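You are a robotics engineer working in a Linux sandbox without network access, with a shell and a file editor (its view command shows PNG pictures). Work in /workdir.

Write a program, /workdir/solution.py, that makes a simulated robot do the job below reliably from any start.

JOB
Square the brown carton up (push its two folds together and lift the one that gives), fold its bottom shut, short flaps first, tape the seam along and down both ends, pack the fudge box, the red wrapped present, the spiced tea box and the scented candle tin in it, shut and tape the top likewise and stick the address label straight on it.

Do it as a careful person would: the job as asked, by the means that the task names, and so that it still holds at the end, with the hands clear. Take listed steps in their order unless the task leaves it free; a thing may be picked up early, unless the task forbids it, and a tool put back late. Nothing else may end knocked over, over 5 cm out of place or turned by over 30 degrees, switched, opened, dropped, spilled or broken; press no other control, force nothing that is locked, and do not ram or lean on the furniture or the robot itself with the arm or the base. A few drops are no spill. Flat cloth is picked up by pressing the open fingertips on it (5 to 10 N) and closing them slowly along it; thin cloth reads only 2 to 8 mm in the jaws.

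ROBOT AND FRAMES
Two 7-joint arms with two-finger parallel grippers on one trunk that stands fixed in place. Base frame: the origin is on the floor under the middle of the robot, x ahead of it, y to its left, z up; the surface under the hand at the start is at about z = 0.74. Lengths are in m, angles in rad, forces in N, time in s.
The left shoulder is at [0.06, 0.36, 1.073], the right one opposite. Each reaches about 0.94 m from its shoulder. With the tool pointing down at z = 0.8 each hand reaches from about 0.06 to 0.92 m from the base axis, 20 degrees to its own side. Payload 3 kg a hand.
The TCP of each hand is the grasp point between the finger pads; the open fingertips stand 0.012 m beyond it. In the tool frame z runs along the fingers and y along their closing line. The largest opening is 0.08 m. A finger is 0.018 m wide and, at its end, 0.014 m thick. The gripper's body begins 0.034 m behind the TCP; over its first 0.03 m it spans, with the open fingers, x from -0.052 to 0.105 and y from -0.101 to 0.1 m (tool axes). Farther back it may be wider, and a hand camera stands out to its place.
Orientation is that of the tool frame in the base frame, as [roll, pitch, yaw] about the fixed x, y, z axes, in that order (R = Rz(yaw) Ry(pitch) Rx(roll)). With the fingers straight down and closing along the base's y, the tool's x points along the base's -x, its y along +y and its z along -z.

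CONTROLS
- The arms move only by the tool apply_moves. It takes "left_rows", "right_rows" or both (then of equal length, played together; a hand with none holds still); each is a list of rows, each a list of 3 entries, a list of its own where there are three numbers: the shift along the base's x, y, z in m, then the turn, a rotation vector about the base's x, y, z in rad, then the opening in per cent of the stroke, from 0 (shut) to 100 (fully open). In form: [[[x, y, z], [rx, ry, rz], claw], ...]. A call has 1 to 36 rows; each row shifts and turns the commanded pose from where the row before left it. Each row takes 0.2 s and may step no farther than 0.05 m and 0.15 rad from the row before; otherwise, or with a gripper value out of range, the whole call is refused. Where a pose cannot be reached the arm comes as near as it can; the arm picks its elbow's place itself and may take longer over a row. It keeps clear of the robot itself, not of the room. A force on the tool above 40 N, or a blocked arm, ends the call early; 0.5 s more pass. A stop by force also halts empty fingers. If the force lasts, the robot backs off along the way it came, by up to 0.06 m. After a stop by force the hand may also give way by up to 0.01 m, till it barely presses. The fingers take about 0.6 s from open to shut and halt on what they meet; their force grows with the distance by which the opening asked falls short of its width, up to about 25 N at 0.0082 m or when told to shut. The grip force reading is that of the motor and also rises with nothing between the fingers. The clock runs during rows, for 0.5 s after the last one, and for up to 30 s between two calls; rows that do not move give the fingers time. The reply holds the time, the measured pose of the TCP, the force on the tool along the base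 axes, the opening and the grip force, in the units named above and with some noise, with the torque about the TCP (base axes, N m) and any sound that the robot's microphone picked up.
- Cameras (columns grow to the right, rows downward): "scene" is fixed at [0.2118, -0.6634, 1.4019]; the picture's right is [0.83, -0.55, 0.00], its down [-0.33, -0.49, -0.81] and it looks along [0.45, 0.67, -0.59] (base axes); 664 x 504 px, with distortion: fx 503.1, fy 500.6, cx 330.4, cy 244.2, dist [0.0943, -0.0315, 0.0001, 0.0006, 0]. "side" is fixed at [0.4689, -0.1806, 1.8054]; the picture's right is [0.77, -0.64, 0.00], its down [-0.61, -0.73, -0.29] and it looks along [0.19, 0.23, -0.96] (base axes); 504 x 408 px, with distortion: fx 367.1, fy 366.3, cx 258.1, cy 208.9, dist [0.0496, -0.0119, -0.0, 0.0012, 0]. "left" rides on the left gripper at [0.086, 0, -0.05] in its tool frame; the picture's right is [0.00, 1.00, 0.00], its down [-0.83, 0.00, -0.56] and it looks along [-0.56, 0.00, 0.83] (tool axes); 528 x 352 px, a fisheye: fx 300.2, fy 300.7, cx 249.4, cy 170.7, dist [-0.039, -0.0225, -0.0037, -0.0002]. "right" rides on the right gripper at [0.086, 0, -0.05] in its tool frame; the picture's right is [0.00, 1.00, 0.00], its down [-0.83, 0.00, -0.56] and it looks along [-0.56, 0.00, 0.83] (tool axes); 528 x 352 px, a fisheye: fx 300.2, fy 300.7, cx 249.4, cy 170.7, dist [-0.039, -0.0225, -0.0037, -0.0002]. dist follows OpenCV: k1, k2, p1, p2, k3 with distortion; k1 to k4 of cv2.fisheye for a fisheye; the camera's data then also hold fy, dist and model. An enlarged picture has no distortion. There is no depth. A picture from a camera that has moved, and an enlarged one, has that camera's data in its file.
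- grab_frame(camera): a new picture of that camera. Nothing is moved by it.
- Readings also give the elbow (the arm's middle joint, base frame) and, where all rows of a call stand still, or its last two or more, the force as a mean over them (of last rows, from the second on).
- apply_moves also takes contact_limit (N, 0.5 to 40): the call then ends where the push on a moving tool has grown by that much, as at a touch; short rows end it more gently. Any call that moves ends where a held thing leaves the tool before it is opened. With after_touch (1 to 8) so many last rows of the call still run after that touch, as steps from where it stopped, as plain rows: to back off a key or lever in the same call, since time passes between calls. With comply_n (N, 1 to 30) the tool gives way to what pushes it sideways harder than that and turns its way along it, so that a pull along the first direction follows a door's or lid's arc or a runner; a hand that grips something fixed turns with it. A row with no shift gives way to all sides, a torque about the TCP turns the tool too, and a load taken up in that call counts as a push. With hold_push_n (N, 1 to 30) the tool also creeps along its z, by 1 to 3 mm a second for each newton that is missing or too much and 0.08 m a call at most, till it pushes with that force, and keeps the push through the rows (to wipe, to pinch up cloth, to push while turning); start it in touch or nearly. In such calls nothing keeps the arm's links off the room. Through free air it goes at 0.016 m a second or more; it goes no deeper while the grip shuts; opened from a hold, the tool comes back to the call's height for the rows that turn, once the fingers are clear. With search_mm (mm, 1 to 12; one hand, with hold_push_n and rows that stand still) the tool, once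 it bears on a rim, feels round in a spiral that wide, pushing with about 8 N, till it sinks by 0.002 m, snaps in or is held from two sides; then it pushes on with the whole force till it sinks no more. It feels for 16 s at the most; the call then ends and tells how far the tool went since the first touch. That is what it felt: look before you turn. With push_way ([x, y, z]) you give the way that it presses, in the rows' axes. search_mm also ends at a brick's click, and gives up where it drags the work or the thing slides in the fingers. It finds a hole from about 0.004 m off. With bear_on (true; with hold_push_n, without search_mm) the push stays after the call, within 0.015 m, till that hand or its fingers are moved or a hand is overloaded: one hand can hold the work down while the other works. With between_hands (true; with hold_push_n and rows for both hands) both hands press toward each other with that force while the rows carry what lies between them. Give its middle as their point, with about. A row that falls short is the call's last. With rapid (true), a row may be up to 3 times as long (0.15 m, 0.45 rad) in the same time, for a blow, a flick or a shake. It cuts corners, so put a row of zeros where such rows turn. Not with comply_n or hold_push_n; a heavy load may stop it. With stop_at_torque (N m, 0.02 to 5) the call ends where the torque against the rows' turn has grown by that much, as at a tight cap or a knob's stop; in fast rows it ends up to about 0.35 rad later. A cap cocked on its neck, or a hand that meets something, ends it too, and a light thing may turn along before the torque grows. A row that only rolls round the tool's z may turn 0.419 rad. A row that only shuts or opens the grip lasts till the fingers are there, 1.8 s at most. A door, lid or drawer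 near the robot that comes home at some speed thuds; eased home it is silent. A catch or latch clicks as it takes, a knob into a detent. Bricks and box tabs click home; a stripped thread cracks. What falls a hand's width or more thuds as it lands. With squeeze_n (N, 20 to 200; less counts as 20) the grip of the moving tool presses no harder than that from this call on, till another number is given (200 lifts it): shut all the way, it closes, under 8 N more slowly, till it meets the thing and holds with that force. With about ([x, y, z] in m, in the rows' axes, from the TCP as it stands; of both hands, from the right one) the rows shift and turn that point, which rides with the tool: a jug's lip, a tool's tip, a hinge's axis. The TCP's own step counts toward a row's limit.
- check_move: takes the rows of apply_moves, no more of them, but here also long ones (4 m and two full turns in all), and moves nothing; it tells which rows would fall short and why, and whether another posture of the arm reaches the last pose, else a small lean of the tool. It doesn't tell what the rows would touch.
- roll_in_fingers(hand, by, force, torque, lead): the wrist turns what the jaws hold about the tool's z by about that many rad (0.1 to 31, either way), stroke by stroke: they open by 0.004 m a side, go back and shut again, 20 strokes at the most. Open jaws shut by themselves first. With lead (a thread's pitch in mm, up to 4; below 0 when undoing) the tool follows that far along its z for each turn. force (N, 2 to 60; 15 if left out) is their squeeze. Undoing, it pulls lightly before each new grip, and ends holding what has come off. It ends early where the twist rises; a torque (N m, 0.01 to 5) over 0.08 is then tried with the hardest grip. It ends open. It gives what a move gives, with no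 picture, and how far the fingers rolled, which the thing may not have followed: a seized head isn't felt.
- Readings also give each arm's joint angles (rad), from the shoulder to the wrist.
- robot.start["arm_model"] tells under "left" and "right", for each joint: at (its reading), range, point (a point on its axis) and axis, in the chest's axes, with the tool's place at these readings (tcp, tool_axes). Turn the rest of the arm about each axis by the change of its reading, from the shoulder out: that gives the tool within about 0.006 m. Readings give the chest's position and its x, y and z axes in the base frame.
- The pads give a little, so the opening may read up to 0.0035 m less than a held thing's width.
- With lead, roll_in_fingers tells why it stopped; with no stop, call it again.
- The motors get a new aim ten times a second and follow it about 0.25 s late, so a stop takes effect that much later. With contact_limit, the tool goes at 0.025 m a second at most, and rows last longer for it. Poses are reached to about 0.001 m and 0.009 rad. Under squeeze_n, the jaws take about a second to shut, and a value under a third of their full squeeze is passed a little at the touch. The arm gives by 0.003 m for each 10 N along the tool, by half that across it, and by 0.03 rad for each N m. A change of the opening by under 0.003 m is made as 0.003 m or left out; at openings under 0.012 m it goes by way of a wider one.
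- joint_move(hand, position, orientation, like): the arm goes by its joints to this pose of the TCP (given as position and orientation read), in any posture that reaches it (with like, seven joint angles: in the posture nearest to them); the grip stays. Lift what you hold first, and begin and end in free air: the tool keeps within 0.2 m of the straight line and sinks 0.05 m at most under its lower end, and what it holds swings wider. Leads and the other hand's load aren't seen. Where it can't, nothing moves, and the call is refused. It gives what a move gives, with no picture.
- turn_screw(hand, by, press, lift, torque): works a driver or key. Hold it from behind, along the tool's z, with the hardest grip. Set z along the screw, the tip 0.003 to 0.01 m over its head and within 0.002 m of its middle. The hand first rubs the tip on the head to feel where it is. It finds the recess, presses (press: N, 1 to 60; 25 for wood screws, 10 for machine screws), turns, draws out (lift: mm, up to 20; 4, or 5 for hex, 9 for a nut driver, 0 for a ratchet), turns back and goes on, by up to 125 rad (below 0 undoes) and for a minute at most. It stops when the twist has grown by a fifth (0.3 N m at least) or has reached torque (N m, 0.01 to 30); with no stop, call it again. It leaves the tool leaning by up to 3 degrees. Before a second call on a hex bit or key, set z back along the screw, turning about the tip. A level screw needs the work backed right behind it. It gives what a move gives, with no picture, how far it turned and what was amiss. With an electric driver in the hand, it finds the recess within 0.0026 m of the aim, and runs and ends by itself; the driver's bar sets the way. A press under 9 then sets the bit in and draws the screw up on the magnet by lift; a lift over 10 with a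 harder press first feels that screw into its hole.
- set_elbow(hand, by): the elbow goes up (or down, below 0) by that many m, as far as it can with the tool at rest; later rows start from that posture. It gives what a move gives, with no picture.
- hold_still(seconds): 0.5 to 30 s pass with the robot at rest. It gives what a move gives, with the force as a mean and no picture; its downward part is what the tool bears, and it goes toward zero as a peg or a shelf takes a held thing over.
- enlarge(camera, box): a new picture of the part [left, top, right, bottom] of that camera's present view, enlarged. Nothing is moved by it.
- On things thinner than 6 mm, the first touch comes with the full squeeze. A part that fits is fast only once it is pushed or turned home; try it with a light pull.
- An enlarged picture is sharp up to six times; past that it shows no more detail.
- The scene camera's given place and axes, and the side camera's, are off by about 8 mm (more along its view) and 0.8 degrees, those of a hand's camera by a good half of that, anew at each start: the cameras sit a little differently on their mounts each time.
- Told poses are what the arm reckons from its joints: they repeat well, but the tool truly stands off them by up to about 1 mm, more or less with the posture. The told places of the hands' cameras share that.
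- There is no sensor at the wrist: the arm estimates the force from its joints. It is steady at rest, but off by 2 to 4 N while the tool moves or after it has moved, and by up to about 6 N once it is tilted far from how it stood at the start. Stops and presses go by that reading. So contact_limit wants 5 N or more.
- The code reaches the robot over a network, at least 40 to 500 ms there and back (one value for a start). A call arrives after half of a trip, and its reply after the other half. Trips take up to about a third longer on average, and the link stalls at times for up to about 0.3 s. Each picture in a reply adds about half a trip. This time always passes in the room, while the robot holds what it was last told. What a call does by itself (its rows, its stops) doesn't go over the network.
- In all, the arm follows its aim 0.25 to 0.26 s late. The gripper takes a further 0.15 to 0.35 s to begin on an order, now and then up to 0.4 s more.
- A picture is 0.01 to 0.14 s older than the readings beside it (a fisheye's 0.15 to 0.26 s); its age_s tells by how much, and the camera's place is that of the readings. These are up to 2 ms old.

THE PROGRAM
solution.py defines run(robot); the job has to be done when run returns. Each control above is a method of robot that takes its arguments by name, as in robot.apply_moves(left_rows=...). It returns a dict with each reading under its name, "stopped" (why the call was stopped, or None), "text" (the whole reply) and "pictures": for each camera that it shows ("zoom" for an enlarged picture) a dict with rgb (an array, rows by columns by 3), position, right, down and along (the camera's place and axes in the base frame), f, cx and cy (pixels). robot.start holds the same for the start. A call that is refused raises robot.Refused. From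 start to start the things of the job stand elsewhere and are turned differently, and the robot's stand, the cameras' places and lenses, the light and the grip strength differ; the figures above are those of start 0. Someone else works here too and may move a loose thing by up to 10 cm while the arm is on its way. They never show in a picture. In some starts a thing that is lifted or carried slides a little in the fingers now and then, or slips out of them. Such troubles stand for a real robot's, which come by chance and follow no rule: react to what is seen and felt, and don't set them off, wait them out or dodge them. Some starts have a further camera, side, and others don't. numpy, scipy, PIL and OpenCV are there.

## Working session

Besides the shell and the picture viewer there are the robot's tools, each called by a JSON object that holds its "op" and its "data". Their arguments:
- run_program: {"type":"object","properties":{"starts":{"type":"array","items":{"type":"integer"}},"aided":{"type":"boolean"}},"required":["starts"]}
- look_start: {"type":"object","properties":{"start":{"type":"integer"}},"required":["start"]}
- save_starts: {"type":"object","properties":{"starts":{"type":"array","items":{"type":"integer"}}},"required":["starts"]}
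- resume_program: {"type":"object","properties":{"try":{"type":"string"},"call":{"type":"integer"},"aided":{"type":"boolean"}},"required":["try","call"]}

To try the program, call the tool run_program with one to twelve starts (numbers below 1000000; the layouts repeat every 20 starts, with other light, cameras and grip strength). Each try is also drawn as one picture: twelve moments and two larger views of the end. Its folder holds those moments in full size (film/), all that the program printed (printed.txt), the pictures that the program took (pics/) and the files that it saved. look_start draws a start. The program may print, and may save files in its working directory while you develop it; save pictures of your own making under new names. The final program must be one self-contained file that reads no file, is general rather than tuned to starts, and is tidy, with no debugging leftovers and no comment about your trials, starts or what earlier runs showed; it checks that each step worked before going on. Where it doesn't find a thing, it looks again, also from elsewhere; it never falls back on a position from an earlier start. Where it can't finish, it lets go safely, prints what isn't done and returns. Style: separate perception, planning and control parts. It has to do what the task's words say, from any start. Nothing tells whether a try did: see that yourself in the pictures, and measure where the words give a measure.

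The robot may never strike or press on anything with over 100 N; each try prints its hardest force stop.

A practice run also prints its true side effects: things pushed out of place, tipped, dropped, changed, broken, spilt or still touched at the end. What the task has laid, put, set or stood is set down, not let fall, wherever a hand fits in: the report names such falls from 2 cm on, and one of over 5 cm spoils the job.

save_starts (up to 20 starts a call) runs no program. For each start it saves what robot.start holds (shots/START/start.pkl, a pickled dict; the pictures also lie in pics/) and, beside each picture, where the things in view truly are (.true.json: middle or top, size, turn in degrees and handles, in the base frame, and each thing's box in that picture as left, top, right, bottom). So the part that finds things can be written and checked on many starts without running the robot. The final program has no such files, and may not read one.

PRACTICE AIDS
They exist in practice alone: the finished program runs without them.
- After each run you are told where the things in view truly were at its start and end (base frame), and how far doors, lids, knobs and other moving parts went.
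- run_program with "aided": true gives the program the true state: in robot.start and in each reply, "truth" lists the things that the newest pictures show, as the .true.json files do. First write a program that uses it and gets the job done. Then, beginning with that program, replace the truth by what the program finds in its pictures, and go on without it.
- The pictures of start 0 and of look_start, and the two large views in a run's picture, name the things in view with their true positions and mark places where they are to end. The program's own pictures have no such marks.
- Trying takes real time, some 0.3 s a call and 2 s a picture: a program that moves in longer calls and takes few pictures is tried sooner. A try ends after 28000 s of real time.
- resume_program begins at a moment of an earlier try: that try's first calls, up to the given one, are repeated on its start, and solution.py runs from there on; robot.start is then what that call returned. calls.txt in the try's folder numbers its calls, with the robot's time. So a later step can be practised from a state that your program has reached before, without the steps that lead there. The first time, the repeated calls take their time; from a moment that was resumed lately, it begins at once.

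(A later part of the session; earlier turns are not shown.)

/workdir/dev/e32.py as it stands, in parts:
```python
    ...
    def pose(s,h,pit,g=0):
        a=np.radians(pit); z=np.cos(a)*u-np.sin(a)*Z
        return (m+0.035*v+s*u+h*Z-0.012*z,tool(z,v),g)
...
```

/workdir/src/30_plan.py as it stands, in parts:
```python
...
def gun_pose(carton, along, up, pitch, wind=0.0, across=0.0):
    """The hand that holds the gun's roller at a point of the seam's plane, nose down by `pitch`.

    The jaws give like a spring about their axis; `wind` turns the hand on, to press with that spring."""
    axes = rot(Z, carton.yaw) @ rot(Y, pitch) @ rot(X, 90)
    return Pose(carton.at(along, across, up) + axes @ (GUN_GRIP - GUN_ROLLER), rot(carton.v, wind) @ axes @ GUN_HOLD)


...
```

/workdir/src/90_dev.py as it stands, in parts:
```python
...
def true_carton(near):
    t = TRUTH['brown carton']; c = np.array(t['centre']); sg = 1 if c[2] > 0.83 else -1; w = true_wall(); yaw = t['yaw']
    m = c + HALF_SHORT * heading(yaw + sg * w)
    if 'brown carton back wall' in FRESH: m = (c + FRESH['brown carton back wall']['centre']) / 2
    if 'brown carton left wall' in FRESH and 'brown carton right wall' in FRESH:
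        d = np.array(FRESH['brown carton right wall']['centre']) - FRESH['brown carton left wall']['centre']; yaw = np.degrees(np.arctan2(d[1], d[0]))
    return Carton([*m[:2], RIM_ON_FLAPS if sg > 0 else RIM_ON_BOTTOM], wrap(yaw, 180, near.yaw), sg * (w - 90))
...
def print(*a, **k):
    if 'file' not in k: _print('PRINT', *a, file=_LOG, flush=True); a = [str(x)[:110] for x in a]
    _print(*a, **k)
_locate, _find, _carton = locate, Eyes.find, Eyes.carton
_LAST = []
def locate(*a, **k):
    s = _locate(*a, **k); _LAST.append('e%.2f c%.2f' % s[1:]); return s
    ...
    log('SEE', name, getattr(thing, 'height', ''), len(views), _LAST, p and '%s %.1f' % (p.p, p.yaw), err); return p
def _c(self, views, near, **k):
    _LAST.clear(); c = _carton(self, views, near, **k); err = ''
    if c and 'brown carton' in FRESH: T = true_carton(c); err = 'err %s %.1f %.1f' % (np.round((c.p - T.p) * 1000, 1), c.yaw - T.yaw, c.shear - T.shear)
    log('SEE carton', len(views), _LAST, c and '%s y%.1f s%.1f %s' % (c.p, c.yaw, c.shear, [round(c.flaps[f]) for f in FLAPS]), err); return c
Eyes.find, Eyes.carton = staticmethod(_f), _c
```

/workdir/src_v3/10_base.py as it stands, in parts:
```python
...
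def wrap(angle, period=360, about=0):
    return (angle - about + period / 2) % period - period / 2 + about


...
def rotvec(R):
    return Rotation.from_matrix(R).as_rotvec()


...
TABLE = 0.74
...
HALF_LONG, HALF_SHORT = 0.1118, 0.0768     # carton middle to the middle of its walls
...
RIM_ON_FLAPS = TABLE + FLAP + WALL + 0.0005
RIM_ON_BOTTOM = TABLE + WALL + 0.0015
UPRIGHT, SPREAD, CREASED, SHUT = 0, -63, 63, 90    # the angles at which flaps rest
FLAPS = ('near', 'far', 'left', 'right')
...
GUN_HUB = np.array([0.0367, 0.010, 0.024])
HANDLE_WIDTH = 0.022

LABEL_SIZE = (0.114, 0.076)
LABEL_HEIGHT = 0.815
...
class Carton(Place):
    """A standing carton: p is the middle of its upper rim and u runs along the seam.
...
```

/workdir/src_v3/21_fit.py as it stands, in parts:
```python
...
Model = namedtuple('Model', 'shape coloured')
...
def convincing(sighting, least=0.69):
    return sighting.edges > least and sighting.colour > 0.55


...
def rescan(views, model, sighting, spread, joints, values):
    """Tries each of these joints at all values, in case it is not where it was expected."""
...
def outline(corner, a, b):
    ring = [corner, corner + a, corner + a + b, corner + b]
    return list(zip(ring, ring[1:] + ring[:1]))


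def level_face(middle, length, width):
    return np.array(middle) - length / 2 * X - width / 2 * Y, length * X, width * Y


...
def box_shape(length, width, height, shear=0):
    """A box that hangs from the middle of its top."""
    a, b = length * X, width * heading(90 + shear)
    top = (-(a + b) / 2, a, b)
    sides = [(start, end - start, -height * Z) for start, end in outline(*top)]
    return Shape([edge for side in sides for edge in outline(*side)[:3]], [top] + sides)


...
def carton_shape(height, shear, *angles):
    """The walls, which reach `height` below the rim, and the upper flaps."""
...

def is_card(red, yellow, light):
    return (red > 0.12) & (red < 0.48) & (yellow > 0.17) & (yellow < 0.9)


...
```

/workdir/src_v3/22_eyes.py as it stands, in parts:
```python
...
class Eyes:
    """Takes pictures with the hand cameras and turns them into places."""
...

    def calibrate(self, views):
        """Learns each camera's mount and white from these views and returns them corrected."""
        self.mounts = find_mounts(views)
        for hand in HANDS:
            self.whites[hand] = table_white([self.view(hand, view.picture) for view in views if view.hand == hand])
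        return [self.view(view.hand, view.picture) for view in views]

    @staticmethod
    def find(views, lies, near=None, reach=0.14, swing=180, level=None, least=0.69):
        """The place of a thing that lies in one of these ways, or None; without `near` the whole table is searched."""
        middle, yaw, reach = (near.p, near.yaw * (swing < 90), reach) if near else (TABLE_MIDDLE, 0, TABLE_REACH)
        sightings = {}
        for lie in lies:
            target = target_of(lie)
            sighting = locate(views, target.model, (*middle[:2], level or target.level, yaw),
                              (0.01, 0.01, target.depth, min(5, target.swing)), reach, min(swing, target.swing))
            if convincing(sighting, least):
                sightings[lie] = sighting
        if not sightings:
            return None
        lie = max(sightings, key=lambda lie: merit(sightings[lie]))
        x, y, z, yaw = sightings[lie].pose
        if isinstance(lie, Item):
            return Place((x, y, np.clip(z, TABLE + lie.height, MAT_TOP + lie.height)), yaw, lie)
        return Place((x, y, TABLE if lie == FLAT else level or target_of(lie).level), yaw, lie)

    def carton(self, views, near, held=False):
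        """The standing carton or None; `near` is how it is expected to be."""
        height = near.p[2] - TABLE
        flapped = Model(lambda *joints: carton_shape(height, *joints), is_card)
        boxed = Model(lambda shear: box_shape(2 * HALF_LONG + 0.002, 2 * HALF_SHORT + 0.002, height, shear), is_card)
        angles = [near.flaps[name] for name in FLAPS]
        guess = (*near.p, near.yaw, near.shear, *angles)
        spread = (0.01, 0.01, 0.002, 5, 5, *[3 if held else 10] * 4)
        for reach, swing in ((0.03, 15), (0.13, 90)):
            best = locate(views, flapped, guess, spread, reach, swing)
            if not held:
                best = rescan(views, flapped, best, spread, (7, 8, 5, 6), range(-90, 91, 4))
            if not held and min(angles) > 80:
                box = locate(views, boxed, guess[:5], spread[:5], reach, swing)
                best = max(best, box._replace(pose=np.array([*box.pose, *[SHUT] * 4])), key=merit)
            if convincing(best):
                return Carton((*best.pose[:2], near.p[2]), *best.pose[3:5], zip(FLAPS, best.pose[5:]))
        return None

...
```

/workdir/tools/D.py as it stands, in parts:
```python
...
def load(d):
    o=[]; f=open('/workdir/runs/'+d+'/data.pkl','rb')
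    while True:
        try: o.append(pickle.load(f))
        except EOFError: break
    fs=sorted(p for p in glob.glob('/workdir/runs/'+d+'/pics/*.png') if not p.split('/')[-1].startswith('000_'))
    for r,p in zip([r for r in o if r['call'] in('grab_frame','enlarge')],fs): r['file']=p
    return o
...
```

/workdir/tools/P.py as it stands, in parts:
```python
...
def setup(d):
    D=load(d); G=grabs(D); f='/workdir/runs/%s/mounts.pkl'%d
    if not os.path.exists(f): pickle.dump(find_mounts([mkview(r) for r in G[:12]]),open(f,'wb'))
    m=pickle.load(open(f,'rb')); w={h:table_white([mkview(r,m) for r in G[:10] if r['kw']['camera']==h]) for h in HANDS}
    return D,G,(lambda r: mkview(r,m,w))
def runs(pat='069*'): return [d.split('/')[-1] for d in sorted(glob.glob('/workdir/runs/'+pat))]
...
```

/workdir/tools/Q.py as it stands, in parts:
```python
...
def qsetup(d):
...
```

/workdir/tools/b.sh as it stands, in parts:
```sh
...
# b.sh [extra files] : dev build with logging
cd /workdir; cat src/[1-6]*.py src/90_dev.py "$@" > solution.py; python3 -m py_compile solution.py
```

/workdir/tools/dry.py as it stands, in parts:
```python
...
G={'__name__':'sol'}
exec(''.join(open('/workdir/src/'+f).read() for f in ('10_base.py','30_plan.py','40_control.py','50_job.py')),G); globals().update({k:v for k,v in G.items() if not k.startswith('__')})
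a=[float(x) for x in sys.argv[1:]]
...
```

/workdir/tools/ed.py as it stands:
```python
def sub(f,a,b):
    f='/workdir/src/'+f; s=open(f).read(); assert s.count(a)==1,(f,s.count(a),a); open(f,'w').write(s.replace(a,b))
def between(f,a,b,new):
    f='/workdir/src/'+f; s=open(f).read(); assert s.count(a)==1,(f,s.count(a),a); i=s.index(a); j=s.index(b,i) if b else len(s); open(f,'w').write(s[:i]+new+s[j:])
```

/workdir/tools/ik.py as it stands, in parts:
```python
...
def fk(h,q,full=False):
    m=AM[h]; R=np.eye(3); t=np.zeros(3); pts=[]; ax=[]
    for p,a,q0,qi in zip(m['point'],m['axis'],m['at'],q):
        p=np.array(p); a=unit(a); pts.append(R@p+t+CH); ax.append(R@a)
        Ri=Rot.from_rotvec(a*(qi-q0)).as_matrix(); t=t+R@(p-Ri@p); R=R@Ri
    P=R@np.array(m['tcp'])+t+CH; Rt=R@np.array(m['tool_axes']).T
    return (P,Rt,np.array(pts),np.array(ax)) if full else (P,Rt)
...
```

```bash
cd /workdir; cat tools/ik.py; cat > /tmp/a.py <<'EOF'
import sys; sys.path.insert(0,'/workdir/tools'); from P import *
import pickle
S=pickle.load(open(glob.glob('/workdir/shots/*/start.pkl')[0],'rb')); print([j['range'] for j in S['arm_model']['right']['joints']] if 'joints' in S['arm_model']['right'] else S['arm_model']['right'])
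for d in ('076_start54','076_start46'):
  for r in load(d):
    if r['who'] and r['who'][0].startswith('draw_tape'): print(r['n'],r['who'][0],np.array(r['right_position']),np.array(r['right_joint angles']),np.array(r['right_elbow']))
  break
EOF
python3 /tmp/a.py; grep -h "out of reach" runs/07[06]*/log.txt | sed 's/.* t[0-9]* \([a-z_]*:[0-9]*\).*\(left\|right\) hand out of reach/\1 \2/' | cut -c1-200 | sort | uniq -c | sort -rn | head
```

```text
import pickle, sys, numpy as np
exec(open('/workdir/tools/rect.py').read())
S=pickle.load(open('/workdir/shots/9/start.pkl','rb')); AM=S['arm_model']; CH=np.array([0,0,1.0728])
def fk(h,q,full=False):
    m=AM[h]; R=np.eye(3); t=np.zeros(3); pts=[]; ax=[]
    for p,a,q0,qi in zip(m['point'],m['axis'],m['at'],q):
        p=np.array(p); a=unit(a); pts.append(R@p+t+CH); ax.append(R@a)
        Ri=Rot.from_rotvec(a*(qi-q0)).as_matrix(); t=t+R@(p-Ri@p); R=R@Ri
    P=R@np.array(m['tcp'])+t+CH; Rt=R@np.array(m['tool_axes']).T
    return (P,Rt,np.array(pts),np.array(ax)) if full else (P,Rt)
def ik(h,q,p,R,it=30):
    q=np.array(q,float); lo,hi=np.array(AM[h]['range']).T
    for _ in range(it):
        P,Rt,pts,ax=fk(h,q,True); e=np.r_[p-P,0.3*Rot.from_matrix(R@Rt.T).as_rotvec()]
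        J=np.vstack([np.cross(ax,P-pts).T,0.3*ax.T]); Jp=J.T@np.linalg.inv(J@J.T+1e-4*np.eye(6))
        u=(q-(lo+hi)/2)/((hi-lo)/2); g=-0.1*u**7-0.01*np.array([q[0],0,q[2],0,0,0,0])
        dq=Jp@e+(np.eye(7)-Jp@J)@g; q=np.clip(q+dq*min(1,0.2/np.abs(dq).max()),lo,hi)
    return q,np.linalg.norm(e)
def track(h,poses,q=None,verbose=True):
    q=np.array(AM[h]['at'] if q is None else q); p,R=fk(h,q)
    for tag,p1,R1 in poses:
        dr=Rot.from_matrix(R1@R.T).as_rotvec(); n=int(max(np.linalg.norm(p1-p)/0.04,np.linalg.norm(dr)/0.13))+1; w=0
        for k in range(1,n+1):
            q,e=ik(h,q,p+(p1-p)*k/n,Rot.from_rotvec(dr*k/n).as_matrix()@R,8); w=max(w,e)
        p,R=np.asarray(p1,float),R1; pts=fk(h,q,True)[2]
        if verbose: print(h[0],tag,np.round(q,2),'err%.0f'%(w*1000),'elbow',np.round(pts[3],2),'wrist',np.round(pts[4],2))
    return q
{'at': [0.34697, 0.07714, 0.09215, 2.22076, -0.0096, 0.84456, 0.44506], 'range': [[-2.86234, 2.86234], [-1.72788, 1.72788], [-2.86234, 2.86234], [0.10472, 3.03687], [-2.86234, 2.86234], [-0.57596, 3.12414], [-3.64774, 2.07694]], 'point': [[0.06, -0.36, 0.0], [0.06, -0.36, 0.0], [0.0829, -0.3517, 0.3151], [0.1573, -0.3167, 0.3087], [0.4662, -0.1703, 0.1152], [0.4662, -0.1703, 0.1152], [0.5455, -0.1324, 0.0082]], 'axis': [[0.0, 0.0, 1.0], [-0.34, 0.9404, 0.0], [0.0724, 0.0262, 0.997], [-0.4248, 0.9052, 0.0071], [0.6745, 0.3218, -0.6644], [-0.4306, 0.9025, -0.0001], [-0.0004, -0.0003, -1.0]], 'slides': [False, False, False, False, False, False, False], 'tcp': [0.5455, -0.1325, -0.0918], 'tool_axes': [[-1.0, -0.0002, 0.0004], [-0.0002, 1.0, -0.0003], [-0.0004, -0.0003, -1.0]]}
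95 draw_tape:1427 [ 0.78 -0.11  1.07] [-0.1   0.59  0.3   1.54  1.31  1.05  1.05] [ 0.3  -0.36  1.29]
96 draw_tape:1428 [ 0.76 -0.11  1.06] [-0.11  0.55  0.31  1.62  1.34  1.04  1.01] [ 0.29 -0.36  1.3 ]
97 draw_tape:1430 [ 0.74 -0.11  1.06] [-0.12  0.51  0.32  1.67  1.34  1.06  1.08] [ 0.28 -0.36  1.31]
98 draw_tape:1434 [ 0.62 -0.09  1.11] [-0.12  0.06  0.39  2.18  1.7   0.94  0.41] [ 0.16 -0.34  1.38]
103 draw_tape:1436 [ 0.45 -0.06  1.11] [ 0.01 -0.42  0.43  2.65  1.95  0.96  0.39] [-0.   -0.33  1.39]
108 draw_tape:1438 [ 0.32 -0.04  1.  ] [ 0.48 -0.44  0.34  3.01  2.72  1.   -0.89] [-0.01 -0.36  1.39]
109 draw_tape:1439 [ 0.32 -0.04  0.95] [ 0.41 -0.17  0.33  3.    2.73  1.2  -1.06] [ 0.07 -0.33  1.4 ]
110 draw_tape:1440 [ 0.39 -0.05  1.02] [ 0.41 -0.34  0.19  2.82  2.29  0.88 -0.16] [ 0.03 -0.36  1.4 ]
111 draw_tape:1441 [ 0.37 -0.05  1.05] [ 0.48 -0.45  0.12  2.82  2.01  0.83  0.56] [-0.   -0.38  1.39]
112 draw_tape:1442 [ 0.37 -0.05  1.05] [ 0.49 -0.46  0.12  2.82  2.    0.83  0.57] [-0.   -0.38  1.39]
113 draw_tape:1442 [ 0.37 -0.05  1.05] [ 0.49 -0.46  0.12  2.82  2.    0.84  0.57] [-0.   -0.38  1.39]
249 draw_tape:1427 [ 0.76 -0.12  0.99] [-0.06  0.61  0.23  1.67  1.46  1.02  0.87] [ 0.31 -0.36  1.29]
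250 draw_tape:1428 [ 0.74 -0.12  0.99] [-0.06  0.58  0.24  1.73  1.48  1.    0.82] [ 0.3  -0.36  1.29]
251 draw_tape:1430 [ 0.73 -0.12  0.99] [-0.07  0.55  0.25  1.78  1.47  1.03  0.91] [ 0.29 -0.36  1.3 ]
252 draw_tape:1434 [ 0.6  -0.09  1.03] [-0.05  0.13  0.34  2.27  1.85  0.92  0.2 ] [ 0.18 -0.34  1.38]
257 draw_tape:1436 [ 0.44 -0.05  1.03] [ 0.08 -0.29  0.43  2.72  2.17  0.93  0.12] [ 0.04 -0.33  1.4 ]
262 draw_tape:1438 [ 0.31 -0.03  0.93] [ 1.81 -0.15 -1.06  3.    2.82  1.21 -1.28] [ 0.13 -0.35  1.39]
263 draw_tape:1439 [ 0.31 -0.03  0.87] [ 2.46 -0.73 -2.06  2.88  2.53  1.15 -1.82] [ 0.29 -0.46  1.28]
264 draw_tape:1440 [ 0.38 -0.04  0.94] [ 2.02 -0.82 -1.58  2.72  2.53  0.51 -1.17] [ 0.23 -0.53  1.29]
265 draw_tape:1441 [ 0.36 -0.04  0.98] [ 1.98 -0.96 -1.46  2.67  2.57  0.23 -0.74] [ 0.24 -0.56  1.26]
266 draw_tape:1442 [ 0.36 -0.04  0.98] [ 1.98 -0.96 -1.46  2.68  2.57  0.23 -0.74] [ 0.24 -0.56  1.26]
267 draw_tape:1442 [ 0.36 -0.04  0.98] [ 1.98 -0.96 -1.46  2.68  2.57  0.23 -0.74] [ 0.24 -0.56  1.26]
      8 PRINT Trouble: a pose was out of reach
      6 lay_gun_down:1364 right, approached as far as the arm can: row 2 (row 2: joint 5, 6 at its end (1 is at the shoulder); short by 0.027 m and 0.087 rad)
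      3 fetch_gun:1411 right, approached as far as the arm can: row 1 (row 1: joint 2, 7 at its end (1 is at the shoulder); short by 0.002 m and 0.105 rad)
      3 fetch_gun:1411 right, approached as far as the arm can: row 1 (row 1: joint 2, 7 at its end (1 is at the shoulder); short by 0.002 m and 0.087 rad)
      2 fetch_gun:1411 right, approached as far as the arm can: row 1 (row 1: joint 2, 7 at its end (1 is at the shoulder); short by 0.003 m and 0.087 rad)
      1 look:1151 right, approached as far as the arm can: row 4 (row 4: the arm is stretched; short by 0.008 m and 0.0 rad)
      1 lay_gun_down:1364 right, approached as far as the arm can: row 14 (row 14: joint 5, 6 at its end (1 is at the shoulder); short by 0.012 m and 0.035 rad)
      1 lay_gun_down:1364 right, approached as far as the arm can: row 1 (row 1: joint 5, 6 at its end (1 is at the shoulder); short by 0.024 m and 0.07 rad)
      1 fetch_gun:1411 right, approached as far as the arm can: row 31 (row 31: joint 2, 7 at its end (1 is at the shoulder); short by 0.003 m and 0.105 rad)
      1 draw_tape:1440 right, approached as far as the arm can: row 2 (row 2: joint 5 at its end (1 is at the shoulder); short by 0.012 m and 0.07 rad)
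```

```bash
cd /workdir; cat > /tmp/ikk.py <<'EOF'
import sys; sys.path.insert(0,'/workdir/tools'); from P import *
import ik as K
from scipy.optimize import minimize
lo,hi=np.array(K.AM['right']['range']).T
def margin(pose,q0):
    def eq(x):
        P,R=K.fk('right',x[:7]); return np.r_[P-pose.p,0.3*rotvec(R@pose.R.T)]
    r=minimize(lambda x:-x[7],np.r_[q0,0],method='SLSQP',constraints=[dict(type='eq',fun=eq),dict(type='ineq',fun=lambda x:np.r_[x[:7]-lo-x[7],hi-x[:7]-x[7]]),dict(type='ineq',fun=lambda x:K.fk('right',x[:7],True)[2][3][2]-1.33)],options=dict(maxiter=40,ftol=1e-4))
    return r.x[7],r.x[:7]
q0=np.array([0.48,-0.44,0.34,3.01,2.72,1.,-0.89])
for rim in (RIM_ON_FLAPS,RIM_ON_BOTTOM):
  for x,y,yaw in ((0.60,-0.083,-12),(0.582,-0.085,-10.5),(0.597,-0.062,-17),(0.60,-0.085,-10.5),(0.60,-0.085,-3),(0.62,-0.085,-10.5),(0.582,-0.065,-10.5),(0.582,-0.085,-3),(0.582,-0.085,-17)):
    c=Carton((x,y,rim),yaw); o=[]
    for pitch in (19,10):
        for up in (-0.003,-0.06):
            m,q=margin(gun_pose(c,-0.121,up,pitch),q0); o.append(m)
    print('%.3f'%rim,x,y,yaw,np.array(o),q)
EOF
time python3 /tmp/ikk.py
```

```text
0.916 0.6 -0.083 -12 [ 0.0601  0.115   0.0719 -0.038 ] [ 0.4305  0.0126  0.3924  2.9877  2.9003  1.3793 -1.375 ]
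0.916 0.582 -0.085 -10.5 [0.0597 0.0603 0.0153 0.0413] [ 2.2232 -0.5791 -1.7319  2.9956  2.6125  1.1667 -1.8702]
0.916 0.597 -0.062 -17 [-0.1881 -0.0746 -0.1334 -0.0524] [-0.5655  0.553   1.2993  2.8641  2.9148  1.2725 -1.8956]
0.916 0.6 -0.085 -10.5 [0.1026 0.1021 0.0571 0.0287] [ 0.4027 -0.0008  0.3773  3.0081  2.8303  1.3908 -1.3629]
0.916 0.6 -0.085 -3 [ 0.0482  0.0643  0.009  -0.0214] [ 0.2793 -0.0324  0.2698  3.0583  2.4663  1.4343 -1.3259]
0.916 0.62 -0.085 -10.5 [0.151  0.1494 0.1045 0.0719] [ 0.3638  0.0275  0.3546  2.9649  2.7669  1.3745 -1.3581]
0.916 0.582 -0.065 -10.5 [ 0.0173  0.099   0.0565 -0.0858] [ 0.4798  0.0053  0.4163  2.9986  2.9481  1.3826 -1.3799]
0.916 0.582 -0.085 -3 [ 0.0029  0.0207 -0.0358  0.0062] [ 1.9537 -0.594  -1.6714  3.0307  2.2781  1.0217 -1.7458]
0.916 0.582 -0.085 -17 [-0.1717 -0.0428 -0.1101 -0.2897] [ 0.4911  0.0324  0.4917  2.9597  3.1521  1.3655 -1.4212]
0.842 0.6 -0.083 -12 [0.1211 0.1581 0.1055 0.1218] [ 0.2684  0.4221  0.4076  2.8854  2.7406  1.5776 -1.6072]
0.842 0.582 -0.085 -10.5 [0.0111 0.1093 0.0548 0.1049] [ 0.2359  0.4232  0.4237  2.932   2.6984  1.6067 -1.6348]
0.842 0.597 -0.062 -17 [-0.2332 -0.0309 -0.046  -0.2027] [ 0.6094  0.4161  0.3047  2.8011  3.0651  1.5671 -1.5301]
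0.842 0.6 -0.085 -10.5 [0.0493 0.1472 0.0474 0.1392] [ 0.2078  0.4224  0.4122  2.8977  2.6602  1.5704 -1.6186]
0.842 0.6 -0.085 -3 [0.0752 0.1268 0.0643 0.1217] [-0.0334  0.4225  0.4136  2.9151  2.2994  1.5011 -1.6367]
0.842 0.62 -0.085 -10.5 [0.0941 0.1904 0.0904 0.1785] [ 0.203   0.4205  0.3835  2.8584  2.6276  1.5373 -1.592 ]
0.842 0.582 -0.065 -10.5 [0.1054 0.1436 0.0914 0.0826] [ 0.3263  0.4227  0.4163  2.8975  2.7798  1.5948 -1.612 ]
0.842 0.582 -0.085 -3 [ 0.0325  0.0874 -0.0381  0.0846] [-0.0037  0.4221  0.4079  2.9523  2.324   1.5341 -1.6629]
0.842 0.582 -0.085 -17 [-0.0136  0.0166 -0.0018 -0.1494] [ 0.4551  0.4223  0.4101  2.8751  3.0117  1.6198 -1.5833]
real	0m4.332s
user	0m4.428s
sys	0m0.056s
```

```bash
cd /workdir; cat > /tmp/e.py <<'EOF'
exec(open('/workdir/tools/ed.py').read())
between('22_eyes.py', '    def carton(self, views, near', '    @staticmethod\n    def bare_parts', '''    @staticmethod
    def carton(views, near):
        """The standing carton or None; `near` is how it is expected to be."""
        height = near.p[2] - TABLE
        flapped = Model(lambda *joints: carton_shape(height, *joints), is_card)
        taped = Model(lambda shear: box_shape(2 * HALF_LONG + 0.002, 2 * HALF_SHORT + 0.002, height, shear), is_card)
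        angles = [near.flaps[name] for name in FLAPS]
        guess, shut = (*near.p, near.yaw, near.shear, *angles), min(angles) > 80
        spread = (0.01, 0.01, 0.002, 5, 5, *[3 if shut else 10] * 4)
        for reach, swing in ((0.03, 15), (0.13, 90)):
            best = locate(views, flapped, guess, spread, reach, swing)
            best = rescan(views, flapped, best, spread, (7, 8, 5, 6), range(-90, 91, 4))
            if shut and not (convincing(best) and min(best.pose[7:]) < 75):
                box = locate(views, taped, guess[:5], spread[:5], reach, swing)
                best = max(best, box._replace(pose=np.array([*box.pose, *[SHUT] * 4])), key=merit)
            if convincing(best):
                return Carton((*best.pose[:2], near.p[2]), *best.pose[3:5], zip(FLAPS, best.pose[5:]))
        return None

''')
sub('90_dev.py', "def _c(self, views, near, **k):\n    _LAST.clear(); c = _carton(self, views, near, **k)", "def _c(views, near, **k):\n    _LAST.clear(); c = _carton(views, near, **k)")
sub('90_dev.py', "staticmethod(_f), _c", "staticmethod(_f), staticmethod(_c)")
EOF
python3 /tmp/e.py; cat > /tmp/a.py <<'EOF'
import sys; sys.path.insert(0,'/workdir/tools'); import P; from Q import *
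LOG=[]; L=P.locate; RS=P.rescan
def loc(*a,**k):
    s=L(*a,**k); LOG.append('%.2f'%s[1]); return s
def rs(*a,**k):
    s=RS(*a,**k); LOG.append('r%.2f%s'%(s[1],np.round(s.pose[5:]).astype(int).tolist())); return s
P.locate,P.rescan=loc,rs
def show(tag,views,near,T=None):
    LOG.clear(); c=Eyes.carton(views,near)
    print(tag,LOG,c and [round(c.flaps[f]) for f in FLAPS],T and c and ('true',[round(T.flaps.get(f,-1)) for f in FLAPS],np.round((c.p-T.p)[:2]*1000,1),round(wrap(c.yaw-T.yaw,180),1)),flush=True)
part=int(sys.argv[1])
if part==0:
    F,V=qsetup('075_start46')
    for n in (272,274,298,354,356): show('46 %d'%n,[V(n)],Carton((0.586,-0.086,RIM_ON_BOTTOM),-12,0,dict.fromkeys(FLAPS,SHUT)))
    F,V=qsetup('075_start53')
    for n in (103,165,223): show('53 %d'%n,[V(n)],Carton((0.597,-0.086,RIM_ON_FLAPS),-12,0,dict.fromkeys(FLAPS,SHUT)))
for d in (runs('076*')+runs('070*'))[part::2]:
    D,G,V=setup(d)
    for i,r in enumerate(G):
        w=' '.join(r['who'])
        if 'find_held' in w: rs_=[r]
        elif 'find_carton' in w and 'tape_fault' in w and r['kw']['camera']=='left': rs_=G[i:i+2]
        else: continue
        T=true_carton(rs_); near=Carton(T.p-[0,0.006,0],wrap(T.yaw,180)-1,0,dict.fromkeys(FLAPS,SHUT)); show('%s %d %d'%(d[-2:],r['n'],len(rs_)),[V(x) for x in rs_],near,T)
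EOF
(python3 /tmp/a.py 0 > /tmp/o0 2>&1 & python3 /tmp/a.py 1 > /tmp/o1 2>&1; wait); cat /tmp/o0 /tmp/o1 | sed "s/'//g; s/, /,/g; s/array//; s/np.float64//"
```

```text
46 272 [0.64,r0.84[90,89,73,43]] [90,89,73,43] None
46 274 [0.58,r0.86[90,90,79,36]] [90,90,79,36] None
46 298 [0.94,r0.94[90,90,91,89],0.91] [90,90,91,89] None
46 354 [0.68,r0.86[90,90,74,58]] [90,90,74,58] None
46 356 [0.78,r0.90[90,90,80,74]] [90,90,80,74] None
53 103 [0.89,r0.89[90,90,91,89],0.86] [90,90,91,89] None
53 165 [0.71,r0.87[90,90,75,64]] [90,90,75,64] None
53 223 [0.69,r0.88[91,90,75,62]] [91,90,75,62] None
46 83 1 [0.87,r0.87[90,90,90,89],0.87] [90,90,90,90] (true,[90,90,90,90],([ 0.6,-0.8]),-0.5)
46 121 2 [0.72,r0.82[90,91,69,67]] [90,91,69,67] (true,[90,90,90,90],([-0.4,-0.1]),-0.0)
46 235 1 [0.93,r0.93[90,90,90,89],0.94] [90,90,90,90] (true,[90,90,90,90],([ 0.1,-0. ]),-0.4)
46 272 2 [0.67,r0.79[90,90,69,67]] [90,90,69,67] (true,[90,90,90,90],([-0.1, 1.3]),-0.1)
54 86 1 [0.86,r0.86[90,90,89,89],0.85] [90,90,89,89] (true,[90,90,90,90],([ 1.8,-2.1]),-0.2)
54 125 2 [0.75,r0.82[90,90,69,83]] [90,90,69,83] (true,[90,90,90,90],([-1.7, 0.4]),0.1)
54 240 1 [0.90,r0.90[90,90,90,89],0.91] [90,90,90,90] (true,[90,90,90,90],([0.8,1.3]),0.1)
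54 278 2 [0.72,r0.81[90,89,70,86]] [90,89,70,86] (true,[90,90,90,90],([-1.6, 0.8]),0.2)
38 82 1 [0.88,r0.88[90,90,90,89],0.91] [90,90,90,90] (true,[90,90,90,90],([-0.5,-2. ]),-0.9)
38 121 2 [0.70,r0.81[90,90,69,67]] [90,90,69,67] (true,[90,90,90,90],([-1.8,-0.8]),0.2)
38 238 1 [0.91,r0.91[90,90,91,89],0.88] [90,90,91,89] (true,[90,90,90,90],([-1.2,-2.3]),-0.8)
38 288 2 [0.80,r0.90[85,90,39,39]] [85,90,39,39] (true,[88,88,39,39],([-1.7,-0.8]),-0.1)
38 303 1 [0.92,r0.92[90,90,90,88],0.95] [90,90,90,90] (true,[90,90,90,90],([-0.4,-0.2]),0.1)
38 332 2 [0.81,r0.90[86,90,38,38]] [86,90,38,38] (true,[88,88,39,39],([-1.1,-0.9]),-0.2)
38 347 1 [0.89,r0.89[90,90,91,89],0.90] [90,90,90,90] (true,[90,90,90,90],([ 0.2,-0.4]),-0.1)
38 376 2 [0.83,r0.90[85,89,38,38]] [85,89,38,38] (true,[88,88,39,39],([-1.2,-1.1]),-0.1)
40 82 1 [0.89,r0.89[91,90,90,89],0.87] [91,90,90,89] (true,[90,90,90,90],([ 1.4,-1.5]),0.4)
40 137 2 [0.81,r0.94[88,90,39,38]] [88,90,39,38] (true,[88,88,38,39],([-0.3, 0.4]),-0.2)
40 151 1 [0.89,r0.89[90,90,90,89],0.90] [90,90,90,90] (true,[90,90,90,90],([0.7,0.6]),-0.3)
40 180 2 [0.85,r0.95[87,87,38,38]] [87,87,38,38] (true,[87,87,38,38],([-0.5, 0.6]),-0.1)
40 194 1 [0.89,r0.89[90,90,90,89],0.91] [90,90,90,90] (true,[90,90,90,90],([1. ,0.5]),-0.1)
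40 223 2 [0.84,r0.94[87,86,38,38]] [87,86,38,38] (true,[86,86,38,38],([-0.3, 0.5]),-0.1)
42 83 1 [0.89,r0.89[90,90,89,89],0.88] [90,90,89,89] (true,[90,90,90,90],([-1.4,-1.8]),-0.6)
42 121 2 [0.73,r0.81[90,90,69,84]] [90,90,69,84] (true,[90,90,90,90],([-1.7, 1.1]),0.2)
42 236 1 [0.90,r0.90[90,90,91,89],0.93] [90,90,90,90] (true,[90,90,90,90],([-1.4, 1. ]),0.1)
42 275 2 [0.72,r0.80[90,90,69,85]] [90,90,69,85] (true,[90,90,90,90],([-1.6, 0.9]),0.0)
44 81 1 [0.89,r0.89[90,90,89,89],0.87] [90,90,89,89] (true,[90,90,90,90],([ 0.9,-2.1]),0.5)
44 120 2 [0.73,r0.77[90,90,69,83]] [90,90,69,83] (true,[90,90,90,90],([-1.3, 1.1]),0.3)
44 233 1 [0.90,r0.90[90,90,91,89],0.91] [90,90,90,90] (true,[90,90,90,90],([-0.5, 0.6]),0.2)
44 271 2 [0.73,r0.80[90,90,69,67]] [90,90,69,67] (true,[90,90,90,90],([-1.3, 1.7]),0.1)
53 82 1 [0.66,r0.85[90,90,91,51]] [90,90,91,51] (true,[90,90,90,51],([-0.4,-1.9]),-0.5)
53 84 1 [0.62,r0.85[90,89,87,49]] [90,89,87,49] (true,[90,90,90,51],([-0.9,-2.2]),-0.4)
53 92 2 [0.73,r0.92[88,88,39,37]] [88,88,39,37] (true,[86,86,38,38],([-0.8, 0.4]),0.2)
53 106 1 [0.81,r0.86[91,88,52,88]] [91,88,52,88] (true,[90,90,52,90],([-0.8,-1.3]),-0.4)
56 82 1 [0.90,r0.90[90,90,90,89],0.86] [90,90,90,89] (true,[90,90,90,90],([ 0. ,-2.2]),-0.6)
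56 121 2 [0.71,r0.80[90,90,70,86]] [90,90,70,86] (true,[90,90,90,90],([-1.,-1.]),0.1)
56 235 1 [0.90,r0.90[90,90,91,89],0.90] [90,90,90,90] (true,[90,90,90,90],([0.2,0.5]),0.2)
56 276 2 [0.72,r0.79[90,90,70,87]] [90,90,70,87] (true,[90,90,90,90],([-1.3, 0.1]),-0.1)
39 83 1 [0.89,r0.89[90,90,90,89],0.91] [90,90,90,90] (true,[90,90,90,90],([ 0.9,-0. ]),-0.7)
39 121 2 [0.71,r0.79[90,90,69,84]] [90,90,69,84] (true,[90,90,90,90],([-0.4,-0.1]),0.3)
39 242 1 [0.93,r0.93[90,90,90,88],0.94] [90,90,90,90] (true,[90,90,90,90],([1.4,1.2]),-0.4)
39 288 2 [0.70,r0.77[90,90,69,88]] [90,90,69,88] (true,[90,90,90,90],([-0.5, 1. ]),0.3)
41 82 1 [0.90,r0.90[90,90,90,88],0.88] [90,90,90,88] (true,[90,90,90,90],([-0.7,-0.8]),-0.1)
41 130 2 [0.73,r0.78[90,90,69,86]] [90,90,69,86] (true,[90,90,90,90],([-1.8, 1.3]),0.2)
41 244 1 [0.83,r0.83[90,90,90,88],0.92] [90,90,90,90] (true,[90,90,90,89],([-0.5, 2.5]),-0.1)
41 282 2 [0.72,r0.79[90,90,69,85]] [90,90,69,85] (true,[90,90,90,90],([-2.5, 1.4]),0.1)
43 82 1 [0.85,r0.85[90,90,89,89],0.88] [90,90,90,90] (true,[90,90,90,90],([-0.2, 0. ]),-0.4)
43 122 2 [0.72,r0.79[90,90,69,84]] [90,90,69,84] (true,[90,90,90,90],([-1.3,-0.4]),0.1)
43 237 1 [0.87,r0.87[90,90,90,89],0.88] [90,90,90,90] (true,[90,90,90,90],([-0.5, 1.8]),-0.1)
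43 284 2 [0.73,r0.81[90,90,70,87]] [90,90,70,87] (true,[90,90,90,90],([-1.6, 0.5]),-0.1)
45 84 1 [0.85,r0.85[90,90,89,89],0.87] [90,90,90,90] (true,[90,90,90,90],([ 0.5,-1.2]),-0.1)
45 123 2 [0.72,r0.82[90,90,69,67]] [90,90,69,67] (true,[90,90,90,90],([-2.2, 0.8]),0.1)
45 237 1 [0.90,r0.90[90,90,91,89],0.87] [90,90,91,89] (true,[90,90,90,90],([-0.1,-2.3]),0.1)
45 275 2 [0.69,r0.77[90,90,69,85]] [90,90,69,85] (true,[90,90,90,90],([-0.8, 0.3]),-0.0)
```

```bash
cd /workdir; cat > /tmp/e.py <<'EOF'
exec(open('/workdir/tools/ed.py').read())
sub('22_eyes.py', "Model(lambda shear: box_shape(2 * HALF_LONG + 0.002, 2 * HALF_SHORT + 0.002, height, shear), is_card)", "Model(lambda *joints: taped_shape(height, *joints), is_card)")
sub('22_eyes.py', '''            if shut and not (convincing(best) and min(best.pose[7:]) < 75):
                box = locate(views, taped, guess[:5], spread[:5], reach, swing)
                best = max(best, box._replace(pose=np.array([*box.pose, *[SHUT] * 4])), key=merit)
''', '''            if shut:
                box = locate(views, taped, (*guess[:5], 0), (*spread[:5], 0.004), reach, swing)
                best = max(best, box._replace(pose=np.array([*box.pose[:5], *[SHUT] * 4])), key=merit)
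''')
sub('21_fit.py', '''def is_card(''', '''def taped_shape(height, shear, tape_offset):
    box = box_shape(2 * HALF_LONG + 0.002, 2 * HALF_SHORT + 0.002, height, shear)
    tape = level_face((0, tape_offset, 0.001), 2 * HALF_LONG, TAPE_WIDTH)
    return box._replace(edges=box.edges + outline(*tape)[::2])


def is_card(''')
sub('10_base.py', "HANDLE_WIDTH = 0.022\n", "HANDLE_WIDTH = 0.022\nTAPE_WIDTH = 0.048\n")
EOF
python3 /tmp/e.py; (python3 /tmp/a.py 0 > /tmp/o0 2>&1 & python3 /tmp/a.py 1 > /tmp/o1 2>&1; wait); cat /tmp/o0 /tmp/o1 | sed "s/'//g; s/, /,/g; s/array//; s/np.float64//; s/(true,//; s/90,90,/S/g" | grep -v "^4[12345] [0-9]* 1" | cut -c1-100
```

```text
46 272 [0.64,r0.84[90,89,73,43],0.72] [90,89,73,43] None
46 274 [0.58,r0.86[S79,36],0.62] [S79,36] None
46 298 [0.94,r0.94[S91,89],0.69] [S91,89] None
46 354 [0.68,r0.86[S74,58],0.91] [S90,90] None
46 356 [0.78,r0.90[S80,74],0.90] [S90,90] None
53 103 [0.89,r0.89[S91,89],0.69] [S91,89] None
53 165 [0.71,r0.87[S75,64],0.87] [S90,90] None
53 223 [0.69,r0.88[91,90,75,62],0.88] [S90,90] None
46 83 1 [0.87,r0.87[S90,89],0.68] [S90,89] [S90,90],([ 0.9,-2.9]),-0.4)
46 121 2 [0.72,r0.82[90,91,69,67],0.96] [S90,90] [S90,90],([ 0.6,-0.4]),-0.1)
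46 235 1 [0.93,r0.93[S90,89],0.73] [S90,89] [S90,90],([-0.,-2.]),-0.5)
46 272 2 [0.67,r0.79[S69,67],0.97] [S90,90] [S90,90],([0.8,1.4]),0.0)
54 86 1 [0.86,r0.86[S89,89],0.69] [S89,89] [S90,90],([ 1.8,-2.1]),-0.2)
54 125 2 [0.75,r0.82[S69,83],0.96] [S90,90] [S90,90],([-1.5, 0.5]),0.1)
54 240 1 [0.90,r0.90[S90,89],0.70] [S90,89] [S90,90],([ 0.3,-0.6]),0.1)
54 278 2 [0.72,r0.81[90,89,70,86],0.98] [S90,90] [S90,90],([-1.3, 0.8]),0.1)
38 82 1 [0.88,r0.88[S90,89],0.72] [S90,89] [S90,90],([-0.1,-4. ]),-0.8)
38 121 2 [0.70,r0.81[S69,67],0.95] [S90,90] [S90,90],([-1.4,-0.8]),0.1)
38 238 1 [0.91,r0.91[S91,89],0.68] [S91,89] [S90,90],([-1.2,-2.3]),-0.8)
38 288 2 [0.80,r0.90[85,90,39,39],0.70] [85,90,39,39] [88,88,39,39],([-1.7,-0.8]),-0.1)
38 303 1 [0.92,r0.92[S90,88],0.72] [S90,88] [S90,90],([-0.4,-2.2]),0.3)
38 332 2 [0.81,r0.90[86,90,38,38],0.72] [86,90,38,38] [88,88,39,39],([-1.1,-0.9]),-0.2)
38 347 1 [0.89,r0.89[S91,89],0.69] [S91,89] [S90,90],([ 0.1,-2.7]),0.1)
38 376 2 [0.83,r0.90[85,89,38,38],0.70] [85,89,38,38] [88,88,39,39],([-1.2,-1.1]),-0.1)
40 82 1 [0.89,r0.89[91,S89],0.72] [91,S89] [S90,90],([ 1.4,-1.5]),0.4)
40 137 2 [0.81,r0.94[88,90,39,38],0.78] [88,90,39,38] [88,88,38,39],([-0.3, 0.4]),-0.2)
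40 151 1 [0.89,r0.89[S90,89],0.71] [S90,89] [S90,90],([ 0.8,-1.5]),-0.2)
40 180 2 [0.85,r0.95[87,87,38,38],0.75] [87,87,38,38] [87,87,38,38],([-0.5, 0.6]),-0.1)
40 194 1 [0.89,r0.89[S90,89],0.72] [S90,89] [S90,90],([ 0.9,-1.4]),0.1)
40 223 2 [0.84,r0.94[87,86,38,38],0.73] [87,86,38,38] [86,86,38,38],([-0.3, 0.5]),-0.1)
42 121 2 [0.73,r0.81[S69,84],0.94] [S90,90] [S90,90],([-1.2, 1.2]),0.0)
42 275 2 [0.72,r0.80[S69,85],0.98] [S90,90] [S90,90],([-1.3, 1. ]),-0.0)
44 120 2 [0.73,r0.77[S69,83],0.94] [S90,90] [S90,90],([-1.1, 1.1]),0.2)
44 271 2 [0.73,r0.80[S69,67],0.98] [S90,90] [S90,90],([-0.5, 1.7]),0.1)
53 82 1 [0.66,r0.85[S91,51],0.64] [S91,51] [S90,51],([-0.4,-1.9]),-0.5)
53 84 1 [0.62,r0.85[90,89,87,49],0.61] [90,89,87,49] [S90,51],([-0.9,-2.2]),-0.4)
53 92 2 [0.73,r0.92[88,88,39,37],0.69] [88,88,39,37] [86,86,38,38],([-0.8, 0.4]),0.2)
53 106 1 [0.81,r0.86[91,88,52,88],0.70] [91,88,52,88] [S52,90],([-0.8,-1.3]),-0.4)
56 82 1 [0.90,r0.90[S90,89],0.72] [S90,89] [S90,90],([ 0. ,-2.2]),-0.6)
56 121 2 [0.71,r0.80[S70,86],0.93] [S90,90] [S90,90],([-0.6,-0.8]),-0.1)
56 235 1 [0.90,r0.90[S91,89],0.71] [S91,89] [S90,90],([-0.1,-1.1]),0.3)
56 276 2 [0.72,r0.79[S70,87],0.97] [S90,90] [S90,90],([-1. , 0.1]),-0.1)
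39 83 1 [0.89,r0.89[S90,89],0.61] [S90,89] [S90,90],([ 1. ,-2.1]),-0.6)
39 121 2 [0.71,r0.79[S69,84],0.96] [S90,90] [S90,90],([-0.2, 0.1]),0.1)
39 242 1 [0.93,r0.93[S90,88],0.73] [S90,88] [S90,90],([ 1.4,-0.7]),-0.3)
39 288 2 [0.70,r0.77[S69,88],0.97] [S90,90] [S90,90],([-0. , 0.9]),0.3)
41 130 2 [0.73,r0.78[S69,86],0.94] [S90,90] [S90,90],([-1.9, 1.4]),0.1)
41 282 2 [0.72,r0.79[S69,85],0.97] [S90,90] [S90,90],([-2.2, 1.3]),0.1)
43 122 2 [0.72,r0.79[S69,84],0.94] [S90,90] [S90,90],([-0.9,-0.4]),0.1)
43 284 2 [0.73,r0.81[S70,87],0.97] [S90,90] [S90,90],([-1.4, 0.4]),-0.1)
45 123 2 [0.72,r0.82[S69,67],0.96] [S90,90] [S90,90],([-1.1, 0.5]),0.1)
45 275 2 [0.69,r0.77[S69,85],0.98] [S90,90] [S90,90],([-0.6, 0.2]),-0.0)
```

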